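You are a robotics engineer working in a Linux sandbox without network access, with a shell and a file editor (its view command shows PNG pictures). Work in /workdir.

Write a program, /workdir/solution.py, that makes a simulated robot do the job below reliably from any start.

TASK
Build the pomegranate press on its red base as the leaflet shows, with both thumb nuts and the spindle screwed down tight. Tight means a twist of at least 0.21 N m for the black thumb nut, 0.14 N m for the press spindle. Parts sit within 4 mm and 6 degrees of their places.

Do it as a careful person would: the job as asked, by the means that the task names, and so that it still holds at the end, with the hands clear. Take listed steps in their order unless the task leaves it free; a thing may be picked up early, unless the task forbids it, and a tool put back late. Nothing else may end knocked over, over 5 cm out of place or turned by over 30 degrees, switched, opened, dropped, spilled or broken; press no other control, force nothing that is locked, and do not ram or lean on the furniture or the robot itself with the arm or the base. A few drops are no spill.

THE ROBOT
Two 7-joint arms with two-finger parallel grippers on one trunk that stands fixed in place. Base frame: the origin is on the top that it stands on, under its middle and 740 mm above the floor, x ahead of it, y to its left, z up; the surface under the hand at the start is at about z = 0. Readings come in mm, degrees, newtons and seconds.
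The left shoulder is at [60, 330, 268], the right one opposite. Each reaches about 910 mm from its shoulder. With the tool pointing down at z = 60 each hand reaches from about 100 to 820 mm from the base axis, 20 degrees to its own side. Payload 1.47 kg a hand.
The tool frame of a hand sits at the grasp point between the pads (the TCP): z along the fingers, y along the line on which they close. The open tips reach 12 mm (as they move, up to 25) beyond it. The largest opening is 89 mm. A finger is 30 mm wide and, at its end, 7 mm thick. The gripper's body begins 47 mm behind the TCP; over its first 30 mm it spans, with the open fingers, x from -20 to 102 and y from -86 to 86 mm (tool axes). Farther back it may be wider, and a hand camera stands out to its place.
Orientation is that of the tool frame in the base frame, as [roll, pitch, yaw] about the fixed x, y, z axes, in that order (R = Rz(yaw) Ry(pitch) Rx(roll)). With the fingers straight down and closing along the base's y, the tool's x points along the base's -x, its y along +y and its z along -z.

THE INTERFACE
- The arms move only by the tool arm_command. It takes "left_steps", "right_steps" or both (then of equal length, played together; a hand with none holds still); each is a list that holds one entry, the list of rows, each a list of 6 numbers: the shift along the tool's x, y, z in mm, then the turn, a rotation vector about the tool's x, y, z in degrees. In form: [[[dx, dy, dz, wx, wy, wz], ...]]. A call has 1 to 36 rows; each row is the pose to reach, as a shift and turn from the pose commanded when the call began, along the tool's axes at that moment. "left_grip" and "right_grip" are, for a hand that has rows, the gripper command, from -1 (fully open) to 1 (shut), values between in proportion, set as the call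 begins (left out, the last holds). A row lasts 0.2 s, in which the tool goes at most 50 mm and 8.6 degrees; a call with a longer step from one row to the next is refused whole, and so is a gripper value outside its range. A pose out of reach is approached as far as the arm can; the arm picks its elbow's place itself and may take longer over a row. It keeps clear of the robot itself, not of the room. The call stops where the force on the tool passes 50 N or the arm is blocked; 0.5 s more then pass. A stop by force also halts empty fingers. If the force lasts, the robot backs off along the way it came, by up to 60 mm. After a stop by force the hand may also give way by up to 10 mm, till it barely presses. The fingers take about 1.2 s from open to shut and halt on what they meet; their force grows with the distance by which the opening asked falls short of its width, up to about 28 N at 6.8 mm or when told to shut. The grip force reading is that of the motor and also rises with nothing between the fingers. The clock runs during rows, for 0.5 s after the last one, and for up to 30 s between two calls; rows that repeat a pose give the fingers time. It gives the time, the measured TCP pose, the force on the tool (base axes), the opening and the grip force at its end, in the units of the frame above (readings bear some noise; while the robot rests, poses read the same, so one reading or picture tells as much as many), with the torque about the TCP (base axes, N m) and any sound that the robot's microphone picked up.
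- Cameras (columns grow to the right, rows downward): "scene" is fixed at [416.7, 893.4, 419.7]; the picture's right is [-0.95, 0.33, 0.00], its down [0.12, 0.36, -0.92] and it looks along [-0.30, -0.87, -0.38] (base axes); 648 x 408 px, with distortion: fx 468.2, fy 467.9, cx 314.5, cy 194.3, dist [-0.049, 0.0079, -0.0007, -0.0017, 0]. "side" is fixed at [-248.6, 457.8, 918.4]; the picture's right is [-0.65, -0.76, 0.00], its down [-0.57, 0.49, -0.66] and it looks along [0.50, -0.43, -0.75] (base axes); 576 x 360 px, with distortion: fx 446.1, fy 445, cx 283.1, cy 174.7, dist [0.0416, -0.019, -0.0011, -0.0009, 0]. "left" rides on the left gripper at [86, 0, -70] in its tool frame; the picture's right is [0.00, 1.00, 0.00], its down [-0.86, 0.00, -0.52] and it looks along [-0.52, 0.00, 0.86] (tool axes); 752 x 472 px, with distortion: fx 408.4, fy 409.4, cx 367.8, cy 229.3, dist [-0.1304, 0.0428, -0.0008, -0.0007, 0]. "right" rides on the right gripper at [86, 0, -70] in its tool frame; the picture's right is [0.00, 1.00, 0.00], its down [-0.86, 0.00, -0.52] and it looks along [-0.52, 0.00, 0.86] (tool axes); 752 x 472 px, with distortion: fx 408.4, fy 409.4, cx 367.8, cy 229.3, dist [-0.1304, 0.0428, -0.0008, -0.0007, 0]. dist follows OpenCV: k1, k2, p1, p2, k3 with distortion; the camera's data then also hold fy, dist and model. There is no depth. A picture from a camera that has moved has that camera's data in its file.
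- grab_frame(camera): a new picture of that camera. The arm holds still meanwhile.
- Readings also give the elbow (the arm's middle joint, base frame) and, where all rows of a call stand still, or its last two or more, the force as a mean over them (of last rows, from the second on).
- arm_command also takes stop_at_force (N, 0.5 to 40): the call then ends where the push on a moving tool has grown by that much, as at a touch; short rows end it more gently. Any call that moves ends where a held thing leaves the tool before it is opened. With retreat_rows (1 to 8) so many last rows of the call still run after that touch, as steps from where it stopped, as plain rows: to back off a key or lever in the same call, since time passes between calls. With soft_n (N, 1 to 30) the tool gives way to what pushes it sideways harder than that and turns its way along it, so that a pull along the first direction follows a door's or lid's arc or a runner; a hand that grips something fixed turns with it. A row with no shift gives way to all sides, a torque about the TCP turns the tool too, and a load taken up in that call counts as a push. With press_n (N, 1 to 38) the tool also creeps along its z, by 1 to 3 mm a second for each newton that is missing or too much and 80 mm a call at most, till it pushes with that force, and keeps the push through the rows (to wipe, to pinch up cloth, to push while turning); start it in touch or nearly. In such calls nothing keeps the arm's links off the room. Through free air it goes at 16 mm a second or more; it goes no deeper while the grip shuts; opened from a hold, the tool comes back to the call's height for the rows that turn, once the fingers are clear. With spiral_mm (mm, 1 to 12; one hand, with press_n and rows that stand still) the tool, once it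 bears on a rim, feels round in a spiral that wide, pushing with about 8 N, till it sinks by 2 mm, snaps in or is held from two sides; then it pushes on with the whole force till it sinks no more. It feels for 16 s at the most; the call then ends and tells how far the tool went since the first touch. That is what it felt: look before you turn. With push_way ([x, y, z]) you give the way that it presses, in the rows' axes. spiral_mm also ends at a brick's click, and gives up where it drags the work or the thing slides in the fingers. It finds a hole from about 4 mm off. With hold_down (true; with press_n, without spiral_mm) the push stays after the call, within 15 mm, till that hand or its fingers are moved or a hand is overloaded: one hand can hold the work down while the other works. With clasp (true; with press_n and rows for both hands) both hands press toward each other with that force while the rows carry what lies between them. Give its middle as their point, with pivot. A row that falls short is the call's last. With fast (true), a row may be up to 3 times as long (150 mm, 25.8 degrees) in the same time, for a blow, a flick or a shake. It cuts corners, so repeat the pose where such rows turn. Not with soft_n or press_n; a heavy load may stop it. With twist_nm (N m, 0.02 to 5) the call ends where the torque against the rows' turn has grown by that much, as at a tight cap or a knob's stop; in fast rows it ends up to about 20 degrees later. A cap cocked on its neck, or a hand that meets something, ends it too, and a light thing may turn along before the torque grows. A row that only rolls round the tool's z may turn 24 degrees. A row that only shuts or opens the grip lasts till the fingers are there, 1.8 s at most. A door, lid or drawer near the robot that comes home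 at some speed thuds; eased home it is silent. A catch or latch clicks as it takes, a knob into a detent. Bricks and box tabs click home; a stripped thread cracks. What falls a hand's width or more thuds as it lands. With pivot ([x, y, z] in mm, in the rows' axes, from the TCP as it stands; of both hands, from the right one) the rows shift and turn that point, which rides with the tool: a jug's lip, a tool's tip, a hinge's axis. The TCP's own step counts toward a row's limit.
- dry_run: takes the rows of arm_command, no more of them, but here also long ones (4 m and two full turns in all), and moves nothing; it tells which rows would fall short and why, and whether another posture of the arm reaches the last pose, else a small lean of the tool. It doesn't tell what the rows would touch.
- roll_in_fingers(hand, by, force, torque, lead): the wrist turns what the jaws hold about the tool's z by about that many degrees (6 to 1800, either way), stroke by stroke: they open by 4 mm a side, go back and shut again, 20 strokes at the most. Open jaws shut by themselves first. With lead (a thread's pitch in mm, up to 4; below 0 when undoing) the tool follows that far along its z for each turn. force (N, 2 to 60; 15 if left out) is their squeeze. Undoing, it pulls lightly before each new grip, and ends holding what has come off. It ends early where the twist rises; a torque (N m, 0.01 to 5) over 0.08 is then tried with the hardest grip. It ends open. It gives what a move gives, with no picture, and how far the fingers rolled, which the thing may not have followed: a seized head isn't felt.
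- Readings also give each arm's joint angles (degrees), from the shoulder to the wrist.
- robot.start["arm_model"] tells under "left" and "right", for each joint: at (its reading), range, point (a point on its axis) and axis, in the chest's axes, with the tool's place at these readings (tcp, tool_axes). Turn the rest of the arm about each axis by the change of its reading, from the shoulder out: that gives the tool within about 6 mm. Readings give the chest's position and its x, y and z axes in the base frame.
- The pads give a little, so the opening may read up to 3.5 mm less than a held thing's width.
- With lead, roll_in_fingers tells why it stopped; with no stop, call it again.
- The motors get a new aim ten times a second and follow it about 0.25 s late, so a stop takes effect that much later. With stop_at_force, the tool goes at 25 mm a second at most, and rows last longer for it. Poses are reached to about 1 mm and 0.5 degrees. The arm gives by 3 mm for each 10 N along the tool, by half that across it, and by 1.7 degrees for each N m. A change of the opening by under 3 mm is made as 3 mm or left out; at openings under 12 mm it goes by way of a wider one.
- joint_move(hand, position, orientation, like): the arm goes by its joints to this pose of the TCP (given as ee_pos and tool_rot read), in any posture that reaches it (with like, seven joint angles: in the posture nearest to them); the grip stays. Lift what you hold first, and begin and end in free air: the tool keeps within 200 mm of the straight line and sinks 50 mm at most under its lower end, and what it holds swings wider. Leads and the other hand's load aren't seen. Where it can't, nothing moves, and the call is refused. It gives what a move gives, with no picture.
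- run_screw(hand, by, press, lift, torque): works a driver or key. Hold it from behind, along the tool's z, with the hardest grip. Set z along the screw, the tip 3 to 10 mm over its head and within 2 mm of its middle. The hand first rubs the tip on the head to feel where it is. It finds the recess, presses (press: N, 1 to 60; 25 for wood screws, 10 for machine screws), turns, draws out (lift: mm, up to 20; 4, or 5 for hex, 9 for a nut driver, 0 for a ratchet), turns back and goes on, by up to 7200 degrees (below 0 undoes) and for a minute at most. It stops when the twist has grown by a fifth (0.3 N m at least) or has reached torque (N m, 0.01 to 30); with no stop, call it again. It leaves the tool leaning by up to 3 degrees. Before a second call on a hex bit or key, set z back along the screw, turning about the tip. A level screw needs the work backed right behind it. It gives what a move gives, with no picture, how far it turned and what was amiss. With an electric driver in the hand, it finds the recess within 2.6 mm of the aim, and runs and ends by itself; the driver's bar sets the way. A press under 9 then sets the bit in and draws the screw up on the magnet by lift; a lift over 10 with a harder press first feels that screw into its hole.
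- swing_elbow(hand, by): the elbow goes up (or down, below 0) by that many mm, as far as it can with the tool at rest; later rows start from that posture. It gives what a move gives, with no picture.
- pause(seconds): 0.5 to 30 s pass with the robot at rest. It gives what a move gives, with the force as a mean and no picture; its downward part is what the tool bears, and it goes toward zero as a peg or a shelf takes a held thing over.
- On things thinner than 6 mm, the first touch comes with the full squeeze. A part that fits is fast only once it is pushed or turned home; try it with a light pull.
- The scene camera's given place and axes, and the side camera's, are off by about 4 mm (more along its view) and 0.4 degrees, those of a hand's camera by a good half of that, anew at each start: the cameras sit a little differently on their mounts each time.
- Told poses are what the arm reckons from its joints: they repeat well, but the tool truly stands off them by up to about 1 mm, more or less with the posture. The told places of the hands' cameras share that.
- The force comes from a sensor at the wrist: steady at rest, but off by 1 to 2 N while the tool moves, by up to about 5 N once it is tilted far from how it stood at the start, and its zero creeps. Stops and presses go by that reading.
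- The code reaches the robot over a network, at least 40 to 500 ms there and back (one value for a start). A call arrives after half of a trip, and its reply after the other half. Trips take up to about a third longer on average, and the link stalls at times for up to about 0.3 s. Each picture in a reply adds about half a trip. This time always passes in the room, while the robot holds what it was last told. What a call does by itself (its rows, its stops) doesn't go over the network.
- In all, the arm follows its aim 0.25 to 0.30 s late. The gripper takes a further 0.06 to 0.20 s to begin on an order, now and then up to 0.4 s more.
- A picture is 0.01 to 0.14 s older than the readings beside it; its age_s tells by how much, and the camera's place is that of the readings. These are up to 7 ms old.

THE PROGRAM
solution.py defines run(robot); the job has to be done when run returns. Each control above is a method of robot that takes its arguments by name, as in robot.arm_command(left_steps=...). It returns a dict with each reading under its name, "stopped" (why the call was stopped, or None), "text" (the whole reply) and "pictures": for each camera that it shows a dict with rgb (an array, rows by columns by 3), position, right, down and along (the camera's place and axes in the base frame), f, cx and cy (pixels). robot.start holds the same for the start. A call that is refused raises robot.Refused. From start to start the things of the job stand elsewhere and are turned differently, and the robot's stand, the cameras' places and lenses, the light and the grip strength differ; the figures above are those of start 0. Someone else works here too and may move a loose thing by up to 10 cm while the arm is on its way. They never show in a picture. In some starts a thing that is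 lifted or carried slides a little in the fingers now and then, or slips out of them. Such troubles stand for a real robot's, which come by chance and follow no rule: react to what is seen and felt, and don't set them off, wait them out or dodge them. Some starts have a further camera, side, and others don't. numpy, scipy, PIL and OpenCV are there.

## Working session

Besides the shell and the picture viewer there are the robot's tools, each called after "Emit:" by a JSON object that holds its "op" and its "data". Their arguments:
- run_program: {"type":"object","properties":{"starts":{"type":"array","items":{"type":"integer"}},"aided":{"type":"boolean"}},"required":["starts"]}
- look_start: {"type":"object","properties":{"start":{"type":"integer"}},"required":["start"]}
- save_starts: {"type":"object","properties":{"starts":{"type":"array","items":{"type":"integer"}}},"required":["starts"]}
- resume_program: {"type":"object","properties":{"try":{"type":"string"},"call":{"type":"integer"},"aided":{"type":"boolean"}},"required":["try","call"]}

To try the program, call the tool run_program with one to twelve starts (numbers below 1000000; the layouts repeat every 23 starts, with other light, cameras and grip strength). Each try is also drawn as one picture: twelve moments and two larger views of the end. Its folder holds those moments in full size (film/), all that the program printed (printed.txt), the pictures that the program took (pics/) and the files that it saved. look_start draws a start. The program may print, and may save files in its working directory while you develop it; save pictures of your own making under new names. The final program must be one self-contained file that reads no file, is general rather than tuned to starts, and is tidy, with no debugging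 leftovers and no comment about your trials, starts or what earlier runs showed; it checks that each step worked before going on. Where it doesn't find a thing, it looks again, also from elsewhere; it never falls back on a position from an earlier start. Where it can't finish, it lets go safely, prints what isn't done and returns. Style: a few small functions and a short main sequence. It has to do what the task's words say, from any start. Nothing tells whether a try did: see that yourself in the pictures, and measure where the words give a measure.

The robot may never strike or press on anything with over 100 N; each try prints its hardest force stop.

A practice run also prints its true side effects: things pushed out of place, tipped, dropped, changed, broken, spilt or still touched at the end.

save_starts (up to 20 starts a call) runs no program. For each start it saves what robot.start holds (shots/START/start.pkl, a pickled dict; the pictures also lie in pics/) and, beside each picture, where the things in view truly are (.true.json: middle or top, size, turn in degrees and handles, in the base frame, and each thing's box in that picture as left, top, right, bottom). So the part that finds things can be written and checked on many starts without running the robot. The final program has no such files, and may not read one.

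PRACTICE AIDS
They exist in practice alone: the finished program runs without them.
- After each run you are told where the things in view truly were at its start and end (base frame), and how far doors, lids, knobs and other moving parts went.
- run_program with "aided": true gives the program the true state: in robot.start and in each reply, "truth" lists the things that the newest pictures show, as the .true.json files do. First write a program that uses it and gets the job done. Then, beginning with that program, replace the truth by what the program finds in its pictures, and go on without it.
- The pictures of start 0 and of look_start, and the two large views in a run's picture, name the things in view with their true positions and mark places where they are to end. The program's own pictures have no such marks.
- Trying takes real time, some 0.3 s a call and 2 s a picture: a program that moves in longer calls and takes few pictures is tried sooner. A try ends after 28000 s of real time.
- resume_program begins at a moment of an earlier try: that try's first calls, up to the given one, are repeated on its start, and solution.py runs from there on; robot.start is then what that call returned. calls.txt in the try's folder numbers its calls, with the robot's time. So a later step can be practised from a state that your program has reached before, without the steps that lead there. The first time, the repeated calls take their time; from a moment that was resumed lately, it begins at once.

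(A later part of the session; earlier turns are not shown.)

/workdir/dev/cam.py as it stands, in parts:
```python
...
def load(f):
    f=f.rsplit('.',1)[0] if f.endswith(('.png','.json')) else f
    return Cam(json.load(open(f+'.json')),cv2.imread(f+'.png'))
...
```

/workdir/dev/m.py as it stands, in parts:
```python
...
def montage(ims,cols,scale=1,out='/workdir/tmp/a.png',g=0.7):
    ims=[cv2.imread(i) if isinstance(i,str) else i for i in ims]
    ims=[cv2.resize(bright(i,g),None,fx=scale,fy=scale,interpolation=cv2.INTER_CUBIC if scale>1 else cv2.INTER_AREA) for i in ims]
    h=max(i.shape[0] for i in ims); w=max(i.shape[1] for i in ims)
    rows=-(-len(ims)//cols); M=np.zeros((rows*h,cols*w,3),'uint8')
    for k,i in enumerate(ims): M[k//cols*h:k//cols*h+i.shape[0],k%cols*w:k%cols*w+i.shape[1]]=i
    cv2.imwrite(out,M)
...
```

```bash
cd /workdir; cat dev/ba.py dev/fing2.py dev/cam.py dev/sheet.py dev/m.py dev/plan_off.py
```

```text
import sys,pickle; sys.path.insert(0,'/workdir/dev')
import numpy as np, cv2
from cam import Cam
from kin import rot, Rot
from m import montage
np.set_printoptions(precision=2,suppress=True,linewidth=200)
def pose(v):
    T=np.eye(4); T[:3,:3]=Rot.from_rotvec(v[3:],degrees=True).as_matrix(); T[:3,3]=v[:3]; return T
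MOUNT=np.eye(4); a=np.arcsin(.517); MOUNT[:3,:3]=np.array([[0,1,0],[-np.cos(a),0,-np.sin(a)],[-np.sin(a),0,np.cos(a)]]).T; MOUNT[:3,3]=[86,0,-70]
def ring(r,z,x=0,n=40,a0=0,a1=360):
    a=np.radians(np.linspace(a0,a1,n,endpoint=False)); c,s=np.cos(a),np.sin(a)
    return np.c_[x+r*c,r*s,z+0*a,-s,c,0*a]
def line(a,b,n=12):
    a,b=np.array(a,float),np.array(b,float); t=(np.arange(n)[:,None]+.5)/n
    return np.c_[a+t*(b-a),np.tile((b-a)/np.linalg.norm(b-a),(n,1))]
def sides(eye,r,z0,z1,x=0,n=12):
    a=np.arctan2(eye[1],eye[0]-x); h=np.arccos(min(1,r/np.hypot(eye[1],eye[0]-x)))
    return np.vstack([line([x+r*np.cos(b),r*np.sin(b),z0],[x+r*np.cos(b),r*np.sin(b),z1],n) for b in (a-h,a+h)])
def near(eye,r,z,x=0,n=16,far=False,span=70):
    a=np.degrees(np.arctan2(eye[1],eye[0]-x))+180*far; return ring(r,z,x,n,a-span,a+span)
def box(eye,a,b,z0,z1,n=14):
    o=[]
    for s in (-1,1):
        o.append(line([s*a,-b+4,z0 if s*eye[0]>a+8 else z1],[s*a,b-4,z0 if s*eye[0]>a+8 else z1],n))
        o.append(line([-a+4,s*b,z0 if s*eye[1]>b+8 else z1],[a-4,s*b,z0 if s*eye[1]>b+8 else z1],2*n))
    return np.vstack(o)
def base(eye,d):
    return np.vstack([box(eye,d['a'],d['b'],d['z0'],d['t'])]+[sides(eye,d['rod'],20,182,s*d['sp'],24) for s in(-1,1)]+[ring(d['tip'],d['top'],s*d['sp'],12) for s in(-1,1)]+[ring(d['ri'],d['rz'])])
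class V:
    def __init__(s,e,mode):
        s.e=e; p=e['pic']; s.img=cv2.GaussianBlur(p['rgb'].astype('float32'),(0,0),.7)
        s.c=Cam(dict(p,position=[0,0,0],right=[1,0,0],down=[0,1,0],along=[0,0,1]))
        T=np.eye(4)
        if mode=='cam':
            T[:3,:3]=Rot.from_matrix(np.array([p['right'],p['down'],p['along']]).T).as_matrix(); T[:3,3]=p['position']; T=T@np.linalg.inv(MOUNT)
        else: T[:3,:3]=rot(e['rpy']); T[:3,3]=e['pos']
        s.tool=T; s.h=e['hand']
        m=np.ones((472,752),'uint8')
        for sg in (-1,1):
            P=np.array([[x,sg*y,z] for x in(-17,17) for y in(43,60) for z in (14,-30)]+[[17,sg*70,-40],[17,sg*40,-40]])
            cv2.fillConvexPoly(m,cv2.convexHull(s.c.proj((P-MOUNT[:3,3])@MOUNT[:3,:3]).astype('int32')),0)
        m[:4]=m[-4:]=m[:,:4]=m[:,-4:]=0; s.m=m
def sample(img,uv): return cv2.remap(img,uv.astype('float32'),None,cv2.INTER_CUBIC)
def pix(v,T,F):
    X=F[:,:3]@T[:3,:3].T+T[:3,3]; u=v.c.proj(X); t=v.c.proj(X+.1*F[:,3:]@T[:3,:3].T)-u
    n=t[:,::-1]*[1,-1]; return u,n/np.linalg.norm(n,axis=1)[:,None],X[:,2]
def search(v,u,n,z,reach):
    t=np.arange(-reach-1,reach+1.01,.25); P=sample(v.img,u[:,None]+t[None,:,None]*n[:,None])
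    g=np.linalg.norm(P[:,4:]-P[:,:-4],axis=2); t=t[2:-2]
    pk=(g[:,1:-1]>=g[:,2:])&(g[:,1:-1]>g[:,:-2])
    k=np.argmax(pk*g[:,1:-1]*np.exp(-(t[1:-1]/reach)**2),1)+1; i=np.arange(len(k))
    a,b,c=g[i,k-1],g[i,k],g[i,k+1]; off=t[k]+.125*(a-c)/np.minimum(a-2*b+c,-1e-6)
    ok=cv2.remap(v.m,u[None].astype('float32'),None,cv2.INTER_NEAREST)[0]*pk[i,k-1]*(z>20)
    return np.clip(off,-reach,reach),ok*b*b/(b*b+36)
def solve(x,terms,sig,reaches=(8,6,4,3,2,2,1.5,1.5)):
    x0=x.copy(); x=x.copy()
    for reach in reaches:
        O=terms(x); U=[pix(v,T,F) for v,T,F in O]; S=[search(o[0],*u,reach) for o,u in zip(O,U)]
        u=np.vstack([a[0] for a in U]); n=np.vstack([a[1] for a in U]); r=np.concatenate([s[0] for s in S]); w=np.concatenate([s[1] for s in S])
        J=np.stack([((np.vstack([pix(*o)[0] for o in terms(x+1e-3*e)])-u)*n).sum(1)*1e3 for e in np.eye(len(x))],1)
        J=np.where(np.abs(J)>200,0,J); d=np.zeros(len(x))
        for _ in range(6):
            W=w/(1+((r-J@d)/(reach/4))**2)
            d=np.linalg.solve(J.T@(J*W[:,None])+np.diag(1/sig**2),J.T@(W*r)+(x0-x)/sig**2)
        x+=d
    e=r-J@d
    return x,np.sqrt((W*e*e).sum()/W.sum()),np.sqrt(np.diag(np.linalg.inv(J.T@(J*W[:,None])+np.diag(1/sig**2))))
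def draw(v,T,F,crop=None):
    im=np.ascontiguousarray(v.e['pic']['rgb'][...,::-1]); u=pix(v,T,F)[0]
    im=cv2.resize(im,None,fx=3,fy=3,interpolation=cv2.INTER_CUBIC)
    for a in (u+.5)*3-.5:
        if np.abs(a).max()<1e4: cv2.circle(im,(int(round(a[0])),int(round(a[1]))),1,(0,255,0),-1)
    if crop:
        c=(np.median(u,0)*3).astype(int); im=np.pad(im,((crop,crop),(crop,crop),(0,0)))[c[1]:c[1]+2*crop,c[0]:c[0]+2*crop]
    return im
if __name__=='__main__':
  for run in ('007_start15','007_start10'):
    D=pickle.load(open(f'/workdir/runs/{run}/log.pkl','rb')); L=D['log']; t=D['truth']['red press base'][0]
    d0=dict(a=105,b=57.5,t=15,z0=0.5,rod=4,sp=78,tip=3,top=194,ri=29.3,rz=21); K=list(d0)
    for mode in ('cam','ee'):
      for h in ('left','right'):
        vs=[V(e,mode) for e in L if e['tag']=='base' and e['hand']==h]
        def terms(x,vs=vs):
            B=pose([x[0],x[1],x[2],0,0,x[3]]); d=dict(zip(K,x[10:])); o=[]
            for v in vs:
                T=np.linalg.inv(v.tool@pose(x[4:10])@MOUNT)@B; o.append((v,T,base(np.linalg.inv(T)[:3,3],d)))
            return o
        x=np.r_[t['centre'][:2],0,t['yaw'],np.zeros(6),list(d0.values())]
        x,rms,sd=solve(x,terms,np.r_[5,5,1,3,3,3,3,.5,.5,.5,.3,.3,2,1,.5,.5,.5,.5,1,2])
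        print(run,mode,h,'rms',round(rms,3),x[:4],x[4:10],dict(zip(K,x[10:].round(1).tolist())))
        out=[]
        for v in vs:
            y,_,_=solve(x[:4],lambda y:terms(np.r_[y,x[4:]],[v]),np.array([5,5,.01,3]),(3,2,1.5)); out.append((y-x[:4])[[0,1,3]])
        print('   ',np.array(out).T.round(2).tolist())
    montage([draw(*o,crop=450) for o in terms(x)[:6]],3,.7)
from ba import *
import copy
def tip(w): return 12+np.sqrt(55**2-(35.465+(w-88.9)/2)**2)-42.04
def fing(w,d):
    z=tip(w); o=[]
    for s in (-1,1):
        y=s*(w/2+d['y0']); Y=s*(w/2+d['ft']); Yb=s*(w/2+d['yb'])
        o+=[line([d['xa'],y+2.5*s,z+d['za']],[d['xa'],Y-.7*s,z+d['za']],5),line([12,y,z+d['zb']],[-11,y,z+d['zb']],16),line([d['xa'],Y,z-3],[d['xa'],Y,z-16],12),
            line([-d['xp'],y,z-4],[-d['xp'],y,z-32],16),line([d['xb'],Yb,z-16],[d['xb'],Yb,z-32],10)]
    return np.vstack(o)
f0=dict(y0=0,ft=6.3,yb=13,xa=15,za=-.5,zb=-.5,xp=15,xb=7)
b0=dict(a=105,b=57.3,t=16.5,z0=1,rod=4,sp=78,tip=3,top=194,ri=29.3,rz=21)
if __name__=='__main__':
    sets=[]
    for run in ('007_start15','007_start10'):
        D=pickle.load(open(f'/workdir/runs/{run}/log.pkl','rb')); L=D['log']; t=D['truth']['red press base'][0]
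        for h in ('left','right'):
            vs=[V(e,'ee') for e in L if e['tag']=='base' and e['hand']==h]
            fs=[V(e,'ee') for e in L if e['tag'] in('grip','base') and e['hand']==h and e['w']>40]
            for f in fs: f.m[4:-4,4:-4]=1
            m,rms,sd=solve(np.zeros(6),lambda x:[(f,np.linalg.inv(pose(x)@MOUNT),fing(f.e['w'],f0)) for f in fs[:3]],np.r_[3,3,3,.3,.3,.3],(25,20,12,8,4,2,2))
            print(run,h,m,rms,sd)
            sets.append((vs,fs,np.r_[t['centre'][:2],0,t['yaw'],m]))
    def terms(x):
        f=dict(zip(f0,x[:8])); d=dict(zip(b0,x[8:18])); o=[]
        for k,(vs,fs,_) in enumerate(sets):
            y=x[18+10*k:28+10*k]; B=pose([y[0],y[1],y[2],0,0,y[3]]); M=pose(y[4:])@MOUNT
            for v in vs:
                T=np.linalg.inv(v.tool@M)@B; o.append((v,T,base(np.linalg.inv(T)[:3,3],d)[:-40]))
            for v in fs[::2]: o.append((v,np.linalg.inv(M),fing(v.e['w'],f)))
        return o
    x=np.concatenate([list(f0.values()),list(b0.values())]+[s[2] for s in sets])
    x,rms,sd=solve(x,terms,np.r_[[.5]*7,2,.3,.3,2,1,.5,.1,.5,.1,1,2,np.tile([5,5,.5,3,3,3,3,.5,.5,.5],4)],(6,4,3,2,1.5,1.5))
    print(rms,dict(zip(list(f0)+list(b0),x[:18].round(2).tolist()))); print(x[18:].reshape(4,10))
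    f=dict(zip(f0,x[:8]))
    for vs,fs,_ in sets:
        for g in fs[:3]:
            m,rms,sd=solve(np.zeros(6),lambda x:[(g,np.linalg.inv(pose(x)@MOUNT),fing(g.e['w'],f))],np.r_[3,3,3,.3,.3,.3],(25,20,12,8,4,2,2)); print(m,round(rms,2))
import json,cv2,numpy as np
class Cam:
    def __init__(s,d,img=None):
        s.d=d; s.p=np.array(d['position'],float); s.R=np.array([d['right'],d['down'],d['along']],float)
        s.K=np.array([[d['f'],0,d['cx']],[0,d['fy'],d['cy']],[0,0,1]]); s.D=np.array(d['dist'],float); s.img=img
    def proj(s,X):
        X=np.asarray(X,float); c=(X-s.p)@s.R.T; x=c[...,0]/c[...,2]; y=c[...,1]/c[...,2]; r=np.minimum(x*x+y*y,3)
        k1,k2,p1,p2,k3=s.D; g=1+r*(k1+r*(k2+r*k3))
        return np.stack([s.K[0,0]*(x*g+2*p1*x*y+p2*(r+2*x*x))+s.K[0,2],s.K[1,1]*(y*g+p1*(r+2*y*y)+2*p2*x*y)+s.K[1,2]],-1)
    def ray(s,uv):
        n=cv2.undistortPointsIter(np.array(uv,float).reshape(-1,1,2),s.K,s.D,None,None,(3,50,1e-9)).reshape(-1,2)
        d=np.c_[n,np.ones(len(n))]@s.R; return d/np.linalg.norm(d,axis=1)[:,None]
    def hit(s,uv,axis,val):
        d=s.ray(uv); return s.p+d*((val-s.p[axis])/d[:,axis])[:,None]
    def plane(s,o,a,b,w,h,res):
        u,v=np.meshgrid((np.arange(int(w/res))*res-w/2),(np.arange(int(h/res))*res-h/2))
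        uv=s.proj(np.array(o)+u[...,None]*np.array(a)+v[...,None]*np.array(b)).astype('float32')
        return cv2.remap(s.img,uv[...,0],uv[...,1],cv2.INTER_CUBIC)
def load(f):
    f=f.rsplit('.',1)[0] if f.endswith(('.png','.json')) else f
    return Cam(json.load(open(f+'.json')),cv2.imread(f+'.png'))
def grid(im,w,h,res,step,o=(0,0),sg=(1,1)):
    im=np.clip(255*(im/255.)**0.7,0,255).astype('uint8')
    for x in np.arange(-int(w/2/step)*step,w/2,step):
        i=int((x+w/2)/res); im[::4,i]=(0,255,0); cv2.putText(im,str(int(o[0]+sg[0]*x)),(i+1,10),0,.35,(255,0,0))
    for y in np.arange(-int(h/2/step)*step,h/2,step):
        i=int((y+h/2)/res); im[i,::4]=(0,255,0); cv2.putText(im,str(int(o[1]+sg[1]*y)),(0,i-1),0,.35,(255,0,0))
    return im
import sys,pickle; sys.path.insert(0,'/workdir/dev')
from m import *
from kin import rot
L=pickle.load(open(sys.argv[1],'rb'))['log']
if len(sys.argv)==2:
  for i,e in enumerate(L):
    R=rot(e['rpy']); p=e['pic']
    print(i,e['tag'],e['hand'],e['pos'],e['rpy'],e['w'],(R.T@(p['position']-np.array(e['pos']))).round(1),(p['position']-np.array(e['pos'])-R@[86,0,-70]).round(1),(R.T@p['along']).round(4))
else:
  montage([L[int(i)]['pic']['rgb'][...,::-1] for i in sys.argv[4:]],int(sys.argv[2]),float(sys.argv[3]))
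import sys,cv2,numpy as np
def bright(im,g=0.7): return np.clip(255*(im/255.)**g,0,255).astype('uint8')
def montage(ims,cols,scale=1,out='/workdir/tmp/a.png',g=0.7):
    ims=[cv2.imread(i) if isinstance(i,str) else i for i in ims]
    ims=[cv2.resize(bright(i,g),None,fx=scale,fy=scale,interpolation=cv2.INTER_CUBIC if scale>1 else cv2.INTER_AREA) for i in ims]
    h=max(i.shape[0] for i in ims); w=max(i.shape[1] for i in ims)
    rows=-(-len(ims)//cols); M=np.zeros((rows*h,cols*w,3),'uint8')
    for k,i in enumerate(ims): M[k//cols*h:k//cols*h+i.shape[0],k%cols*w:k%cols*w+i.shape[1]]=i
    cv2.imwrite(out,M)
if __name__=='__main__':
    montage(sys.argv[3:],int(sys.argv[1]),float(sys.argv[2]))
import sys,pickle,glob,json,time; sys.path.insert(0,'/workdir/dev')
from aided2 import *
def truth(s):
    T={}
    for f in glob.glob(f'/workdir/shots/{s}/pics/*.true.json'):
        for t in json.load(open(f))['things']: T.setdefault(t['name'],{})[tuple(t['centre'])]=t
    return {n:list(v.values()) for n,v in T.items()}
def one(s,only=None):
    class Rb: start=pickle.load(open(f'/workdir/shots/{s}/start.pkl','rb'))
    L,R=Arm(Rb,'left'),Arm(Rb,'right'); TR=truth(s)
    b=TR['red press base'][0]; B=pose(*b['centre'][:2],0,yaw=b['yaw']); rods=[B@pose(x) for x in (-78,78)]
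    lf=TR['leaflet'][0]['centre'] if 'leaflet' in TR else [b['centre'][0]+260,b['centre'][1]]
    fixed=[post(0,0,58,80),post(35,0,42,115),post(0,0,30,500),post(60,330,60,330),post(60,-330,60,330)]+[post(*r[:2,3],4,194) for r in rods]
    fixed+=[np.array([(lf[0]-96+h*.72,y,h+5) for h in range(0,270,15) for y in np.arange(lf[1]-210,lf[1]+220,20)])]
    loose=[t for n in TR for t in TR[n] if n not in('red press base','leaflet','bar rest','funnel bridge','red crossbar') and 'board' not in n]
    def cloud(): return np.vstack(fixed+[post(*t['centre'][:2],t['size'][0]/2,t['foot_top_z'][1]) for t in loose])
    def best(a,Ts,w,P,top):
        o=sorted(((min(clearance(T,w,P),20),k) for k,T in enumerate(Ts)),reverse=True); r=(-99,0)
        for c,k in o:
            if c<r[0]: break
            sl=min(a.slack(Ts[k]),a.slack(at_height(Ts[k],top)))
            if sl>0: r=max(r,(c+min(0,sl-15)*.4,k))
        return r
    out=[]
    def job(arms,t,h,w,at,seat,leans=(0,-15,-30),offs=None):
        n=t['name']
        if t in loose: loose.remove(t)
        if only and not any(o in n for o in only): return
        S=pose(*t['centre'][:2],t['foot_top_z'][0],yaw=t['yaw']); wo=min(89,w+24); P=cloud(); top=max(215+h+25-tip(w),255)
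        E=at@pose(z=seat); o=[]
        for a in arms:
            if (R if a is L else L).polar(S)[0]<250: continue
            for lean in leans:
                Gs=[down((0,0,h),y,lean)@pose(z=10-tip(w)) for y in (offs or range(0,360,10))]
                for G in ([[g] for g in Gs] if offs else [Gs]):
                    c1,k=best(a,[S@g for g in G],wo,P,top); g=G[k]
                    if c1<-50: continue
                    Ts=[E@pose(yaw=y)@g for y in ((0,180) if offs and 'spindle' not in n else range(0,360,10))]
                    c2,k=best(a,Ts,w+10,P,top); o.append((min(c1,c2)-abs(lean)*.1,a,lean,g,Ts[k],c1,c2))
        if not o: out.append(n+' NONE'); return
        _,a,lean,G,Tend,c1,c2=max(o,key=lambda e:e[0]); out.append(f"{n.split()[-1][:5]}:{a.h[0]}{lean}{'/%d'%round(heading(G)) if offs else ''}({c1:.0f},{c2:.0f})")
    g=lambda n:TR.get(n,[])
    for t in g('steel juice beaker'): job([R,L],t,36,56,B,20)
    for t,r in zip(g('black spacer'),rods): job([R],t,54,22,r,20,leans=(-38,))
    for t in g('funnel bridge'): job([L],t,8.6,70,B,86,offs=[k+s*a for k in(0,180) for s in(1,-1) for a in (15,20,25,30,35)],leans=(0,-6,6,-12,12,-18,18))
    for t in g('white drip spout'): job([R,L],t,41,60,B,65)
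    for t in g('seed basket'): job([R,L],t,36,52,B,95)
    for t in g('wooden plunger'): job([R,L],t,31,22,B,120)
    for t,r in zip(g('brass spacer'),rods): job([R],t,66,16,r,94)
    for t in g('red crossbar'): job([L],t,10,28,B,172,offs=[0,180],leans=(0,-6,6,-12,12,-18,18))
    for t,r in zip(g('black thumb nut'),rods): job([L,R],t,13,30,r,186,leans=(0,))
    for t in g('press spindle'): job([R],t,62,13,B,150,offs=[0,180],leans=(0,))
    print(s,' '.join(out),flush=True)
if __name__=='__main__':
    for s in range(int(sys.argv[1]),23,2): one(s,sys.argv[2:])
```

View /workdir/start0/pics/000_side.png

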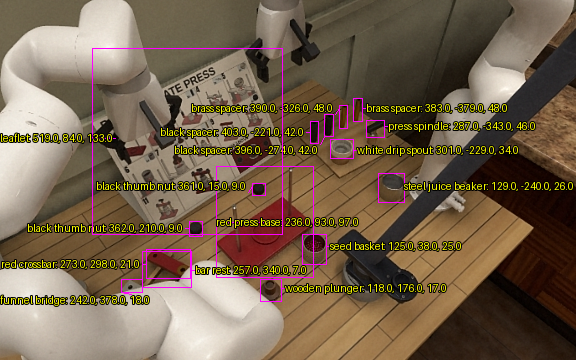

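```bash
cd /workdir; python3 - <<'E'
import pickle
d=pickle.load(open('runs/013_start2/log.pkl','rb'))['log']
print([(i,e['tag'],e['hand'][0]) for i,e in enumerate(d)])
print(d[0]['pic'].keys()); print({k:v for k,v in d[0]['pic'].items() if k!='rgb'})
print(d[3]['truth'])
E
```

```text
[(0, 'survey', 'r'), (1, 'survey', 'r'), (2, 'survey', 'r'), (3, 'survey', 'r'), (4, 'survey', 'l'), (5, 'survey', 'l'), (6, 'survey', 'l'), (7, 'steel juice beaker high', 'r'), (8, 'steel juice beaker hover', 'r'), (9, 'steel juice beaker near', 'r'), (10, 'steel juice beaker closed', 'r'), (11, 'steel juice beaker lifted', 'r'), (12, 'steel juice beaker above', 'r'), (13, 'steel juice beaker seated', 'r'), (14, 'steel juice beaker done', 'r'), (15, 'black spacer high', 'r'), (16, 'black spacer hover', 'r'), (17, 'black spacer near', 'r'), (18, 'black spacer closed', 'r'), (19, 'black spacer lifted', 'r'), (20, 'black spacer above', 'r'), (21, 'black spacer seated', 'r'), (22, 'black spacer done', 'r'), (23, 'black spacer high', 'r'), (24, 'black spacer hover', 'r'), (25, 'black spacer near', 'r'), (26, 'black spacer closed', 'r'), (27, 'black spacer lifted', 'r'), (28, 'black spacer above', 'r'), (29, 'black spacer seated', 'r'), (30, 'black spacer done', 'r'), (31, 'funnel bridge high', 'l'), (32, 'funnel bridge hover', 'l'), (33, 'funnel bridge near', 'l'), (34, 'funnel bridge closed', 'l'), (35, 'funnel bridge lifted', 'l'), (36, 'funnel bridge above', 'l'), (37, 'funnel bridge seated', 'l'), (38, 'funnel bridge done', 'l'), (39, 'white drip spout high', 'r'), (40, 'white drip spout hover', 'r'), (41, 'white drip spout near', 'r'), (42, 'white drip spout closed', 'r'), (43, 'white drip spout lifted', 'r'), (44, 'white drip spout above', 'r'), (45, 'white drip spout seated', 'r'), (46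, 'white drip spout done', 'r'), (47, 'seed basket high', 'r'), (48, 'seed basket hover', 'r'), (49, 'seed basket near', 'r'), (50, 'seed basket closed', 'r'), (51, 'seed basket lifted', 'r'), (52, 'seed basket above', 'r'), (53, 'seed basket seated', 'r'), (54, 'seed basket done', 'r'), (55, 'wooden plunger high', 'l'), (56, 'wooden plunger hover', 'l'), (57, 'wooden plunger near', 'l'), (58, 'wooden plunger closed', 'l'), (59, 'wooden plunger lifted', 'l'), (60, 'wooden plunger above', 'l'), (61, 'wooden plunger seated', 'l'), (62, 'wooden plunger done', 'l'), (63, 'brass spacer high', 'r'), (64, 'brass spacer hover', 'r'), (65, 'brass spacer near', 'r'), (66, 'brass spacer closed', 'r'), (67, 'brass spacer lifted', 'r'), (68, 'brass spacer above', 'r'), (69, 'brass spacer seated', 'r'), (70, 'brass spacer done', 'r'), (71, 'brass spacer high', 'r'), (72, 'brass spacer hover', 'r'), (73, 'brass spacer near', 'r'), (74, 'brass spacer closed', 'r'), (75, 'brass spacer lifted', 'r'), (76, 'brass spacer above', 'r'), (77, 'brass spacer seated', 'r'), (78, 'brass spacer done', 'r'), (79, 'red crossbar high', 'l'), (80, 'red crossbar hover', 'l'), (81, 'red crossbar near', 'l'), (82, 'red crossbar closed', 'l'), (83, 'red crossbar lifted', 'l'), (84, 'red crossbar above', 'l'), (85, 'red crossbar seated', 'l'), (86, 'red crossbar done', 'l'), (87, 'black thumb nut high', 'l'), (88, 'black thumb nut hover', 'l'), (89, 'black thumb nut near', 'l'), (90, 'black thumb nut closed', 'l'), (91, 'black thumb nut lifted', 'l'), (92, 'black thumb nut above', 'l'), (93, 'nut turned', 'l'), (94, 'nut turned', 'l'), (95, 'nut turned', 'l'), (96, 'black thumb nut done', 'l'), (97, 'black thumb nut high', 'l'), (98, 'black thumb nut hover', 'l'), (99, 'black thumb nut near', 'l'), (100, 'black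 thumb nut closed', 'l'), (101, 'black thumb nut lifted', 'l'), (102, 'black thumb nut above', 'l'), (103, 'nut turned', 'l'), (104, 'nut turned', 'l'), (105, 'nut turned', 'l'), (106, 'black thumb nut done', 'l'), (107, 'press spindle high', 'r'), (108, 'press spindle hover', 'r'), (109, 'press spindle near', 'r'), (110, 'press spindle closed', 'r'), (111, 'press spindle lifted', 'r'), (112, 'press spindle above', 'r'), (113, 'press spindle seated', 'r'), (114, 'spindle turned', 'r'), (115, 'spindle turned', 'r'), (116, 'spindle turned', 'r'), (117, 'press spindle done', 'r')]
dict_keys(['position', 'right', 'down', 'along', 'f', 'cx', 'cy', 'fy', 'dist', 'model', 'age_s', 'rgb'])
{'position': array([ 379.3, -347.9,  400.4]), 'right': array([-1.    , -0.0029,  0.002 ]), 'down': array([-0.0026,  0.9942,  0.1069]), 'along': array([-0.0022,  0.1069, -0.9942]), 'f': 408.4, 'cx': 367.8, 'cy': 229.3, 'fy': 409.4, 'dist': array([-0.1304,  0.0428, -0.0008, -0.0007,  0.    ]), 'model': 'radial', 'age_s': 0.036}
[{'name': 'red press base', 'centre': [245.0, 104.0, 97.0], 'size': [210.0, 115.0, 194.0], 'yaw': -84.0, 'tilt': 0, 'foot_top_z': [0.0, 194.0]}, {'name': 'steel juice beaker', 'centre': [64.0, -200.0, 26.0], 'size': [56.0, 56.0, 52.0], 'yaw': -162.0, 'tilt': 0, 'foot_top_z': [0.0, 52.0]}, {'name': 'black spacer', 'centre': [365.0, -216.0, 42.0], 'size': [22.0, 22.0, 66.0], 'yaw': 176.0, 'tilt': 0, 'foot_top_z': [9.0, 75.0]}, {'name': 'brass spacer', 'centre': [359.0, -322.0, 48.0], 'size': [16.0, 16.0, 78.0], 'yaw': 176.0, 'tilt': 0, 'foot_top_z': [9.0, 87.0]}, {'name': 'black spacer', 'centre': [362.0, -269.0, 42.0], 'size': [22.0, 22.0, 66.0], 'yaw': 176.0, 'tilt': 0, 'foot_top_z': [9.0, 75.0]}, {'name': 'brass spacer', 'centre': [355.0, -375.0, 48.0], 'size': [16.0, 16.0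, 78.0], 'yaw': 176.0, 'tilt': 0, 'foot_top_z': [9.0, 87.0]}, {'name': 'funnel bridge', 'centre': [258.0, 395.0, 18.0], 'size': [184.0, 70.0, 10.0], 'yaw': 16.0, 'tilt': 0, 'foot_top_z': [13.0, 23.0]}, {'name': 'white drip spout', 'centre': [264.0, -230.0, 34.0], 'size': [60.0, 60.0, 44.0], 'yaw': 176.0, 'tilt': 0, 'foot_top_z': [12.0, 56.0]}, {'name': 'seed basket', 'centre': [102.0, 57.0, 25.0], 'size': [52.0, 52.0, 50.0], 'yaw': 177.0, 'tilt': 0, 'foot_top_z': [0.0, 50.0]}, {'name': 'wooden plunger', 'centre': [125.0, 138.0, 17.0], 'size': [45.0, 45.0, 34.0], 'yaw': 152.0, 'tilt': 0, 'foot_top_z': [0.0, 34.0]}, {'name': 'red crossbar', 'centre': [281.0, 313.0, 21.0], 'size': [184.0, 28.0, 14.0], 'yaw': 16.0, 'tilt': 0, 'foot_top_z': [14.0, 28.0]}, {'name': 'black thumb nut', 'centre': [355.0, 148.0, 9.0], 'size': [30.0, 30.0, 18.0], 'yaw': 169.0, 'tilt': 0, 'foot_top_z': [0.0, 18.0]}, {'name': 'black thumb nut', 'centre': [359.0, 96.0, 9.0], 'size': [30.0, 30.0, 18.0], 'yaw': -167.0, 'tilt': 0, 'foot_top_z': [0.0, 18.0]}, {'name': 'press spindle', 'centre': [257.0, -344.0, 46.0], 'size': [56.0, 21.0, 67.0], 'yaw': -94.0, 'tilt': 0, 'foot_top_z': [12.0, 79.0]}, {'name': 'rock salt jar', 'centre': [270.0, 595.0, 74.0], 'size': [56.0, 56.0, 148.0], 'yaw': 180.0, 'tilt': 0, 'foot_top_z': [0.0, 148.0]}, {'name': 'leaflet', 'centre': [512.0, 80.0, 133.0], 'size': [420.0, 193.0, 265.0], 'yaw': -93.0, 'tilt': 0, 'foot_top_z': [0.0, 265.0]}]
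```

```bash
cd /workdir; python3 dev/sheet.py runs/013_start2/log.pkl 2 1 0 1 2 3 4 5 6 7
```

```text
(no output)
```

View /workdir/tmp/a.png

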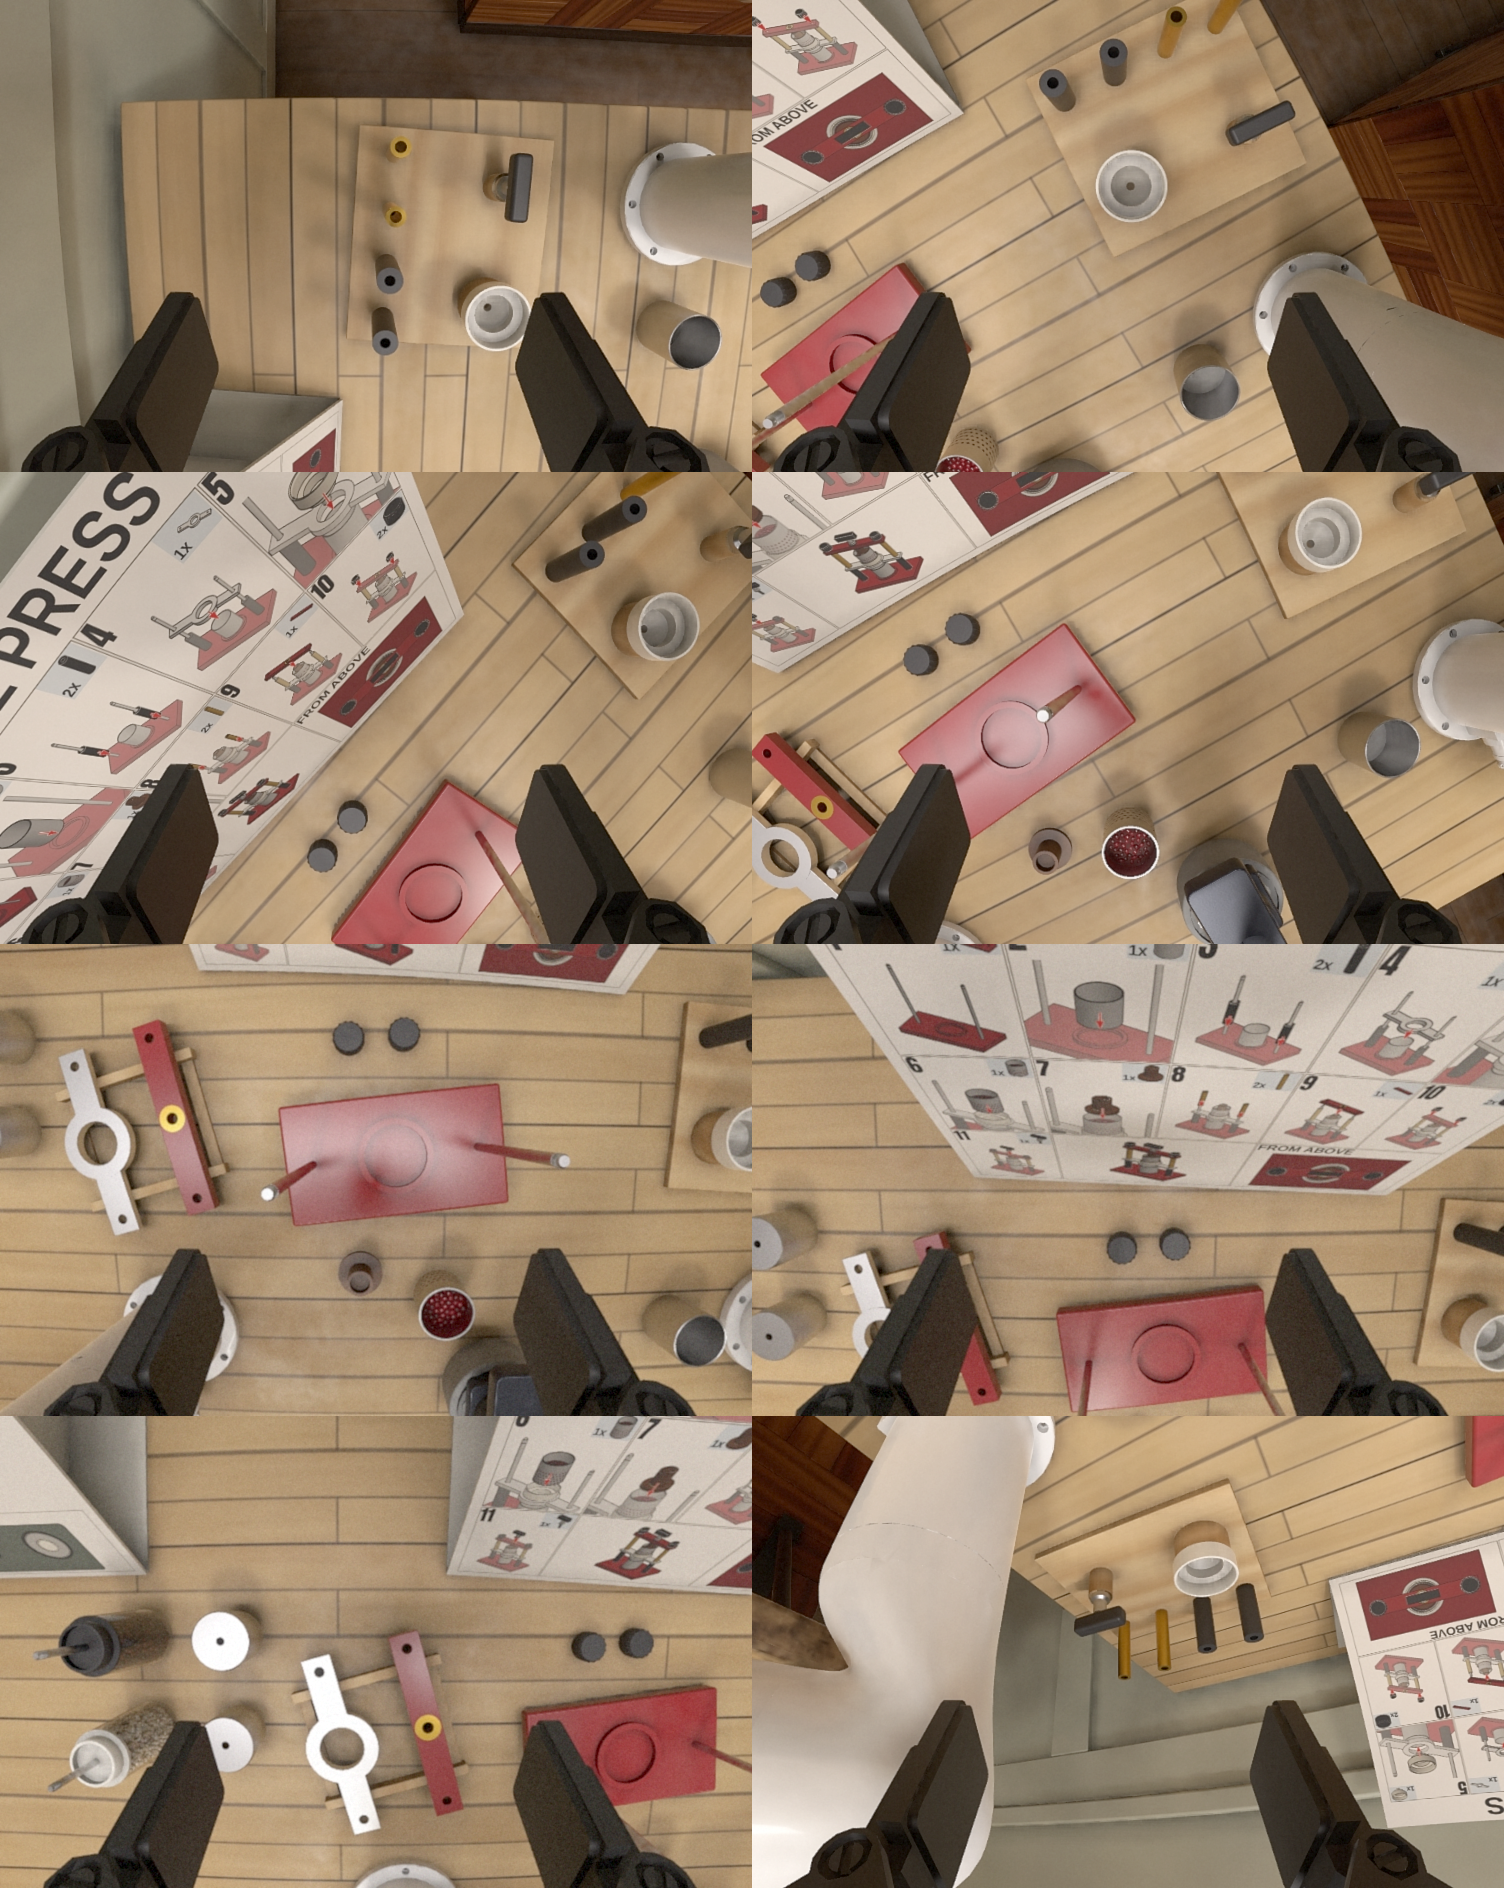

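```bash
cd /workdir; python3 - <<'E'
import sys,pickle; sys.path.insert(0,'dev')
from m import *
ims=[]
for r in ('012_start0','012_start1','013_start3','013_start5','013_start7','013_start9','013_start12'):
    L=pickle.load(open(f'runs/{r}/log.pkl','rb'))['log']
    ims+=[L[i]['pic']['rgb'][...,::-1] for i in (0,3,4)]
montage(ims,3,.66,g=.9)
E
```

```text
(no output)
```

View /workdir/tmp/a.png

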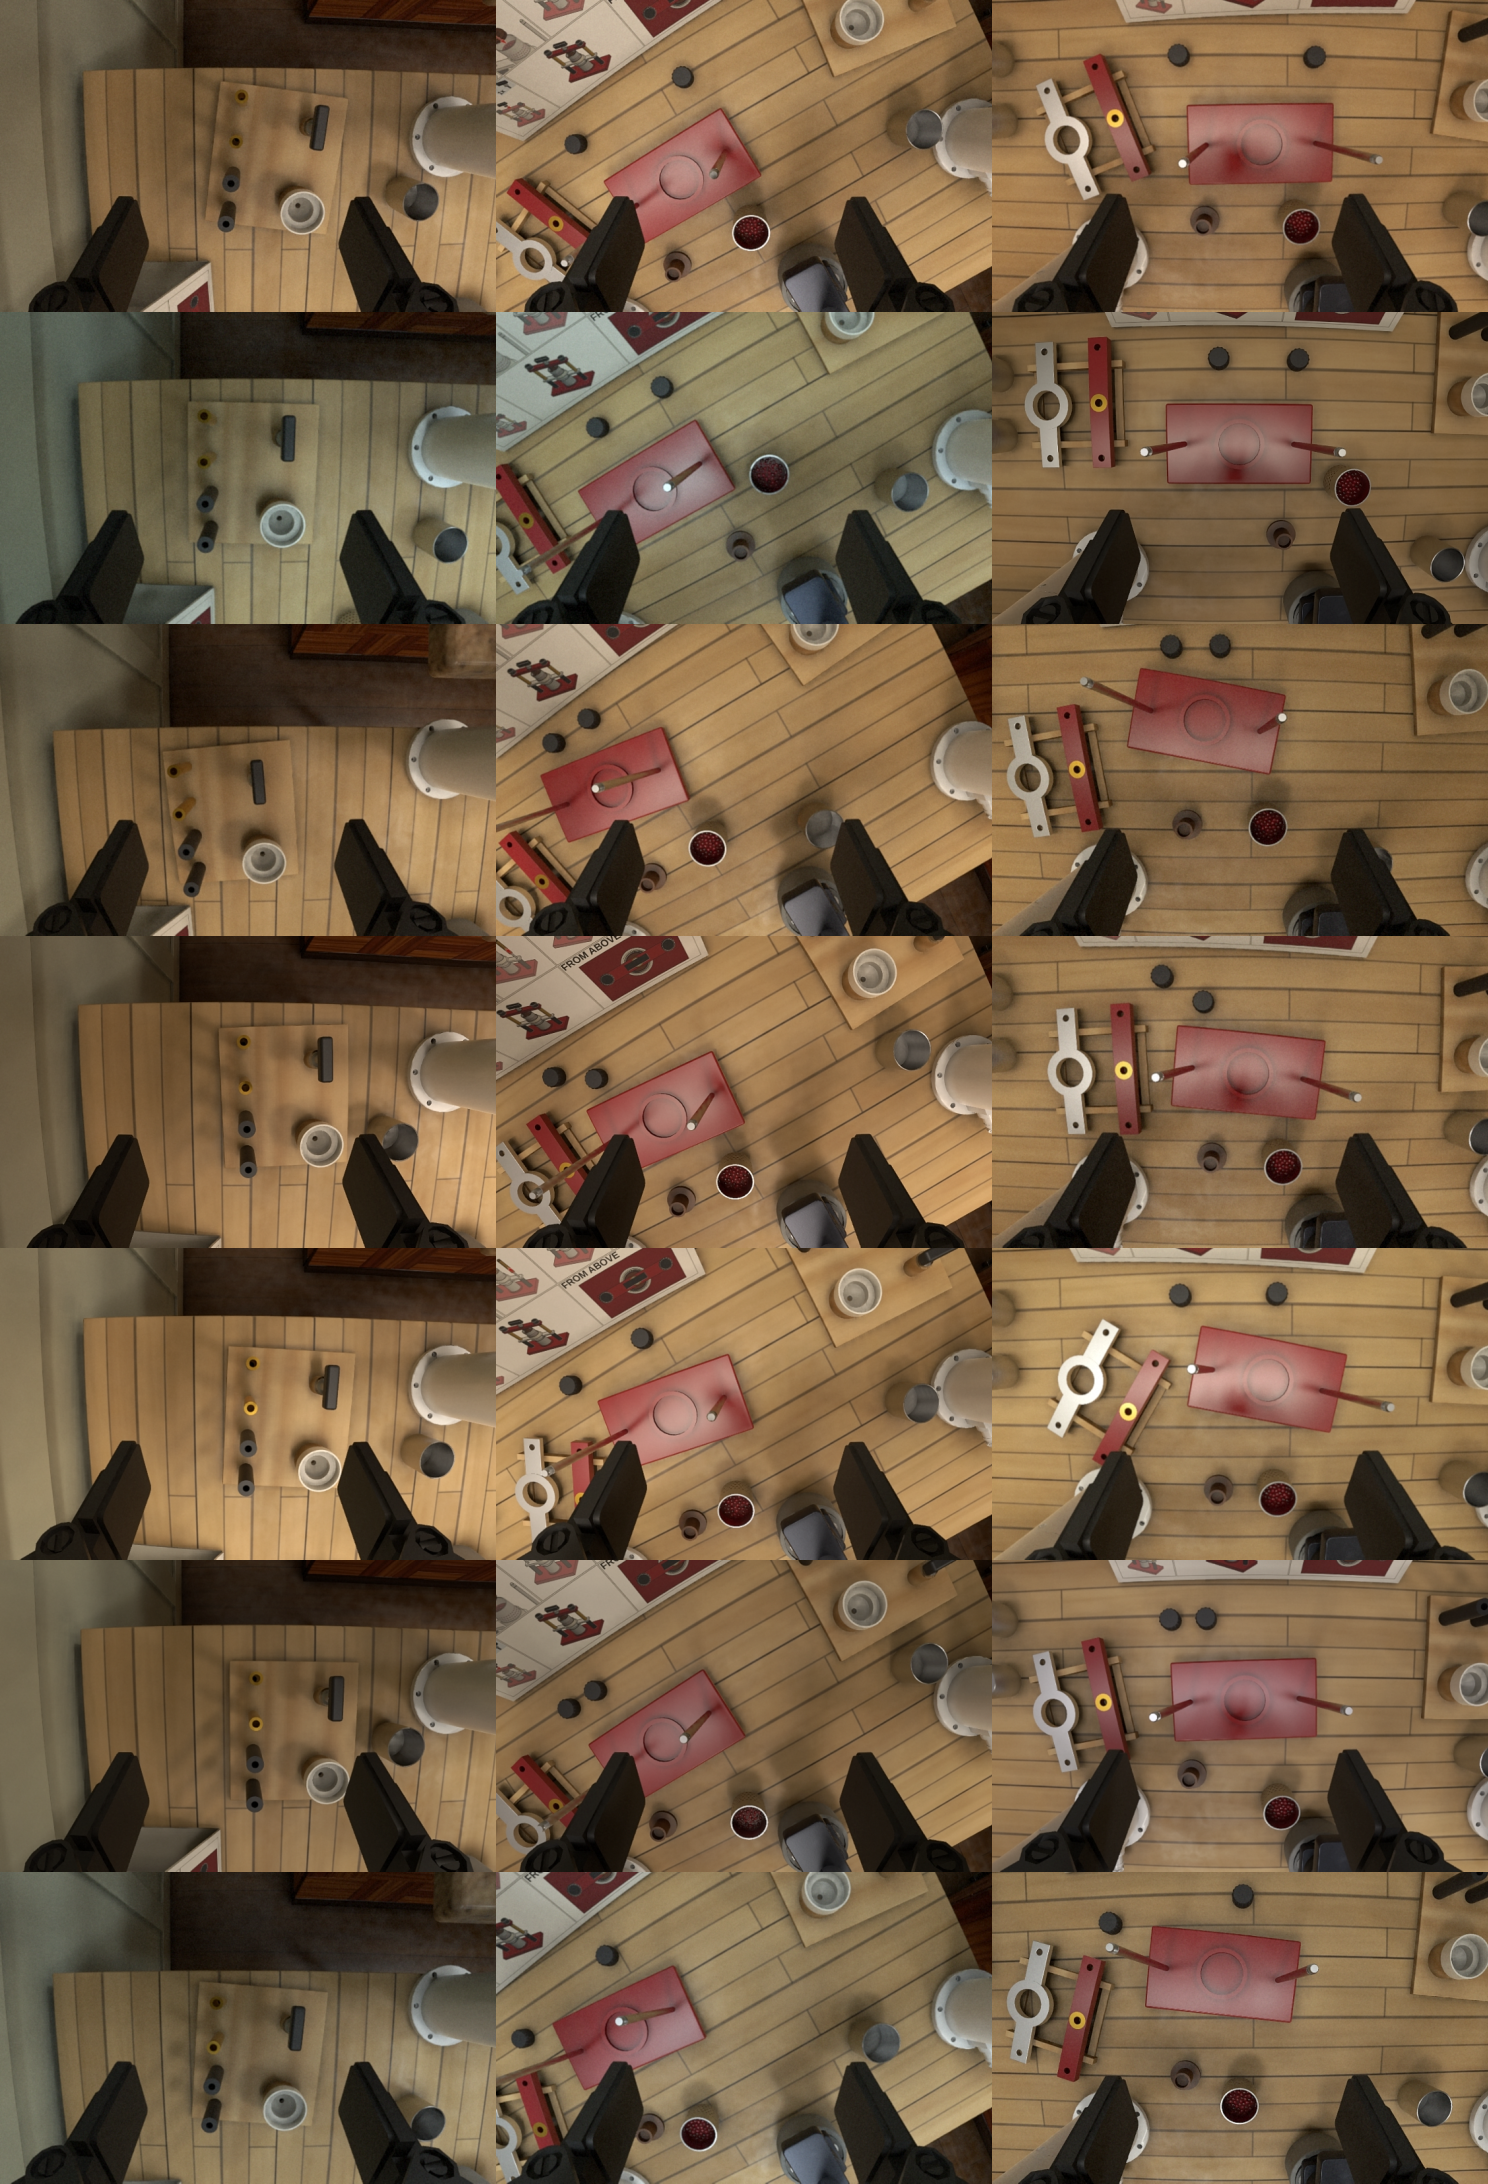

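```bash
cd /workdir; python3 dev/sheet.py runs/013_start2/log.pkl 3 .66 8 11 12 16 19 20 32 35 36 40 43 44 48 51 52 56 59 60; cp tmp/a.png tmp/b.png; python3 dev/sheet.py runs/013_start2/log.pkl 3 .66 64 67 68 80 83 84 88 91 92 108 111 112 38 86 117 37 85 106
```

```text
(no output)
```

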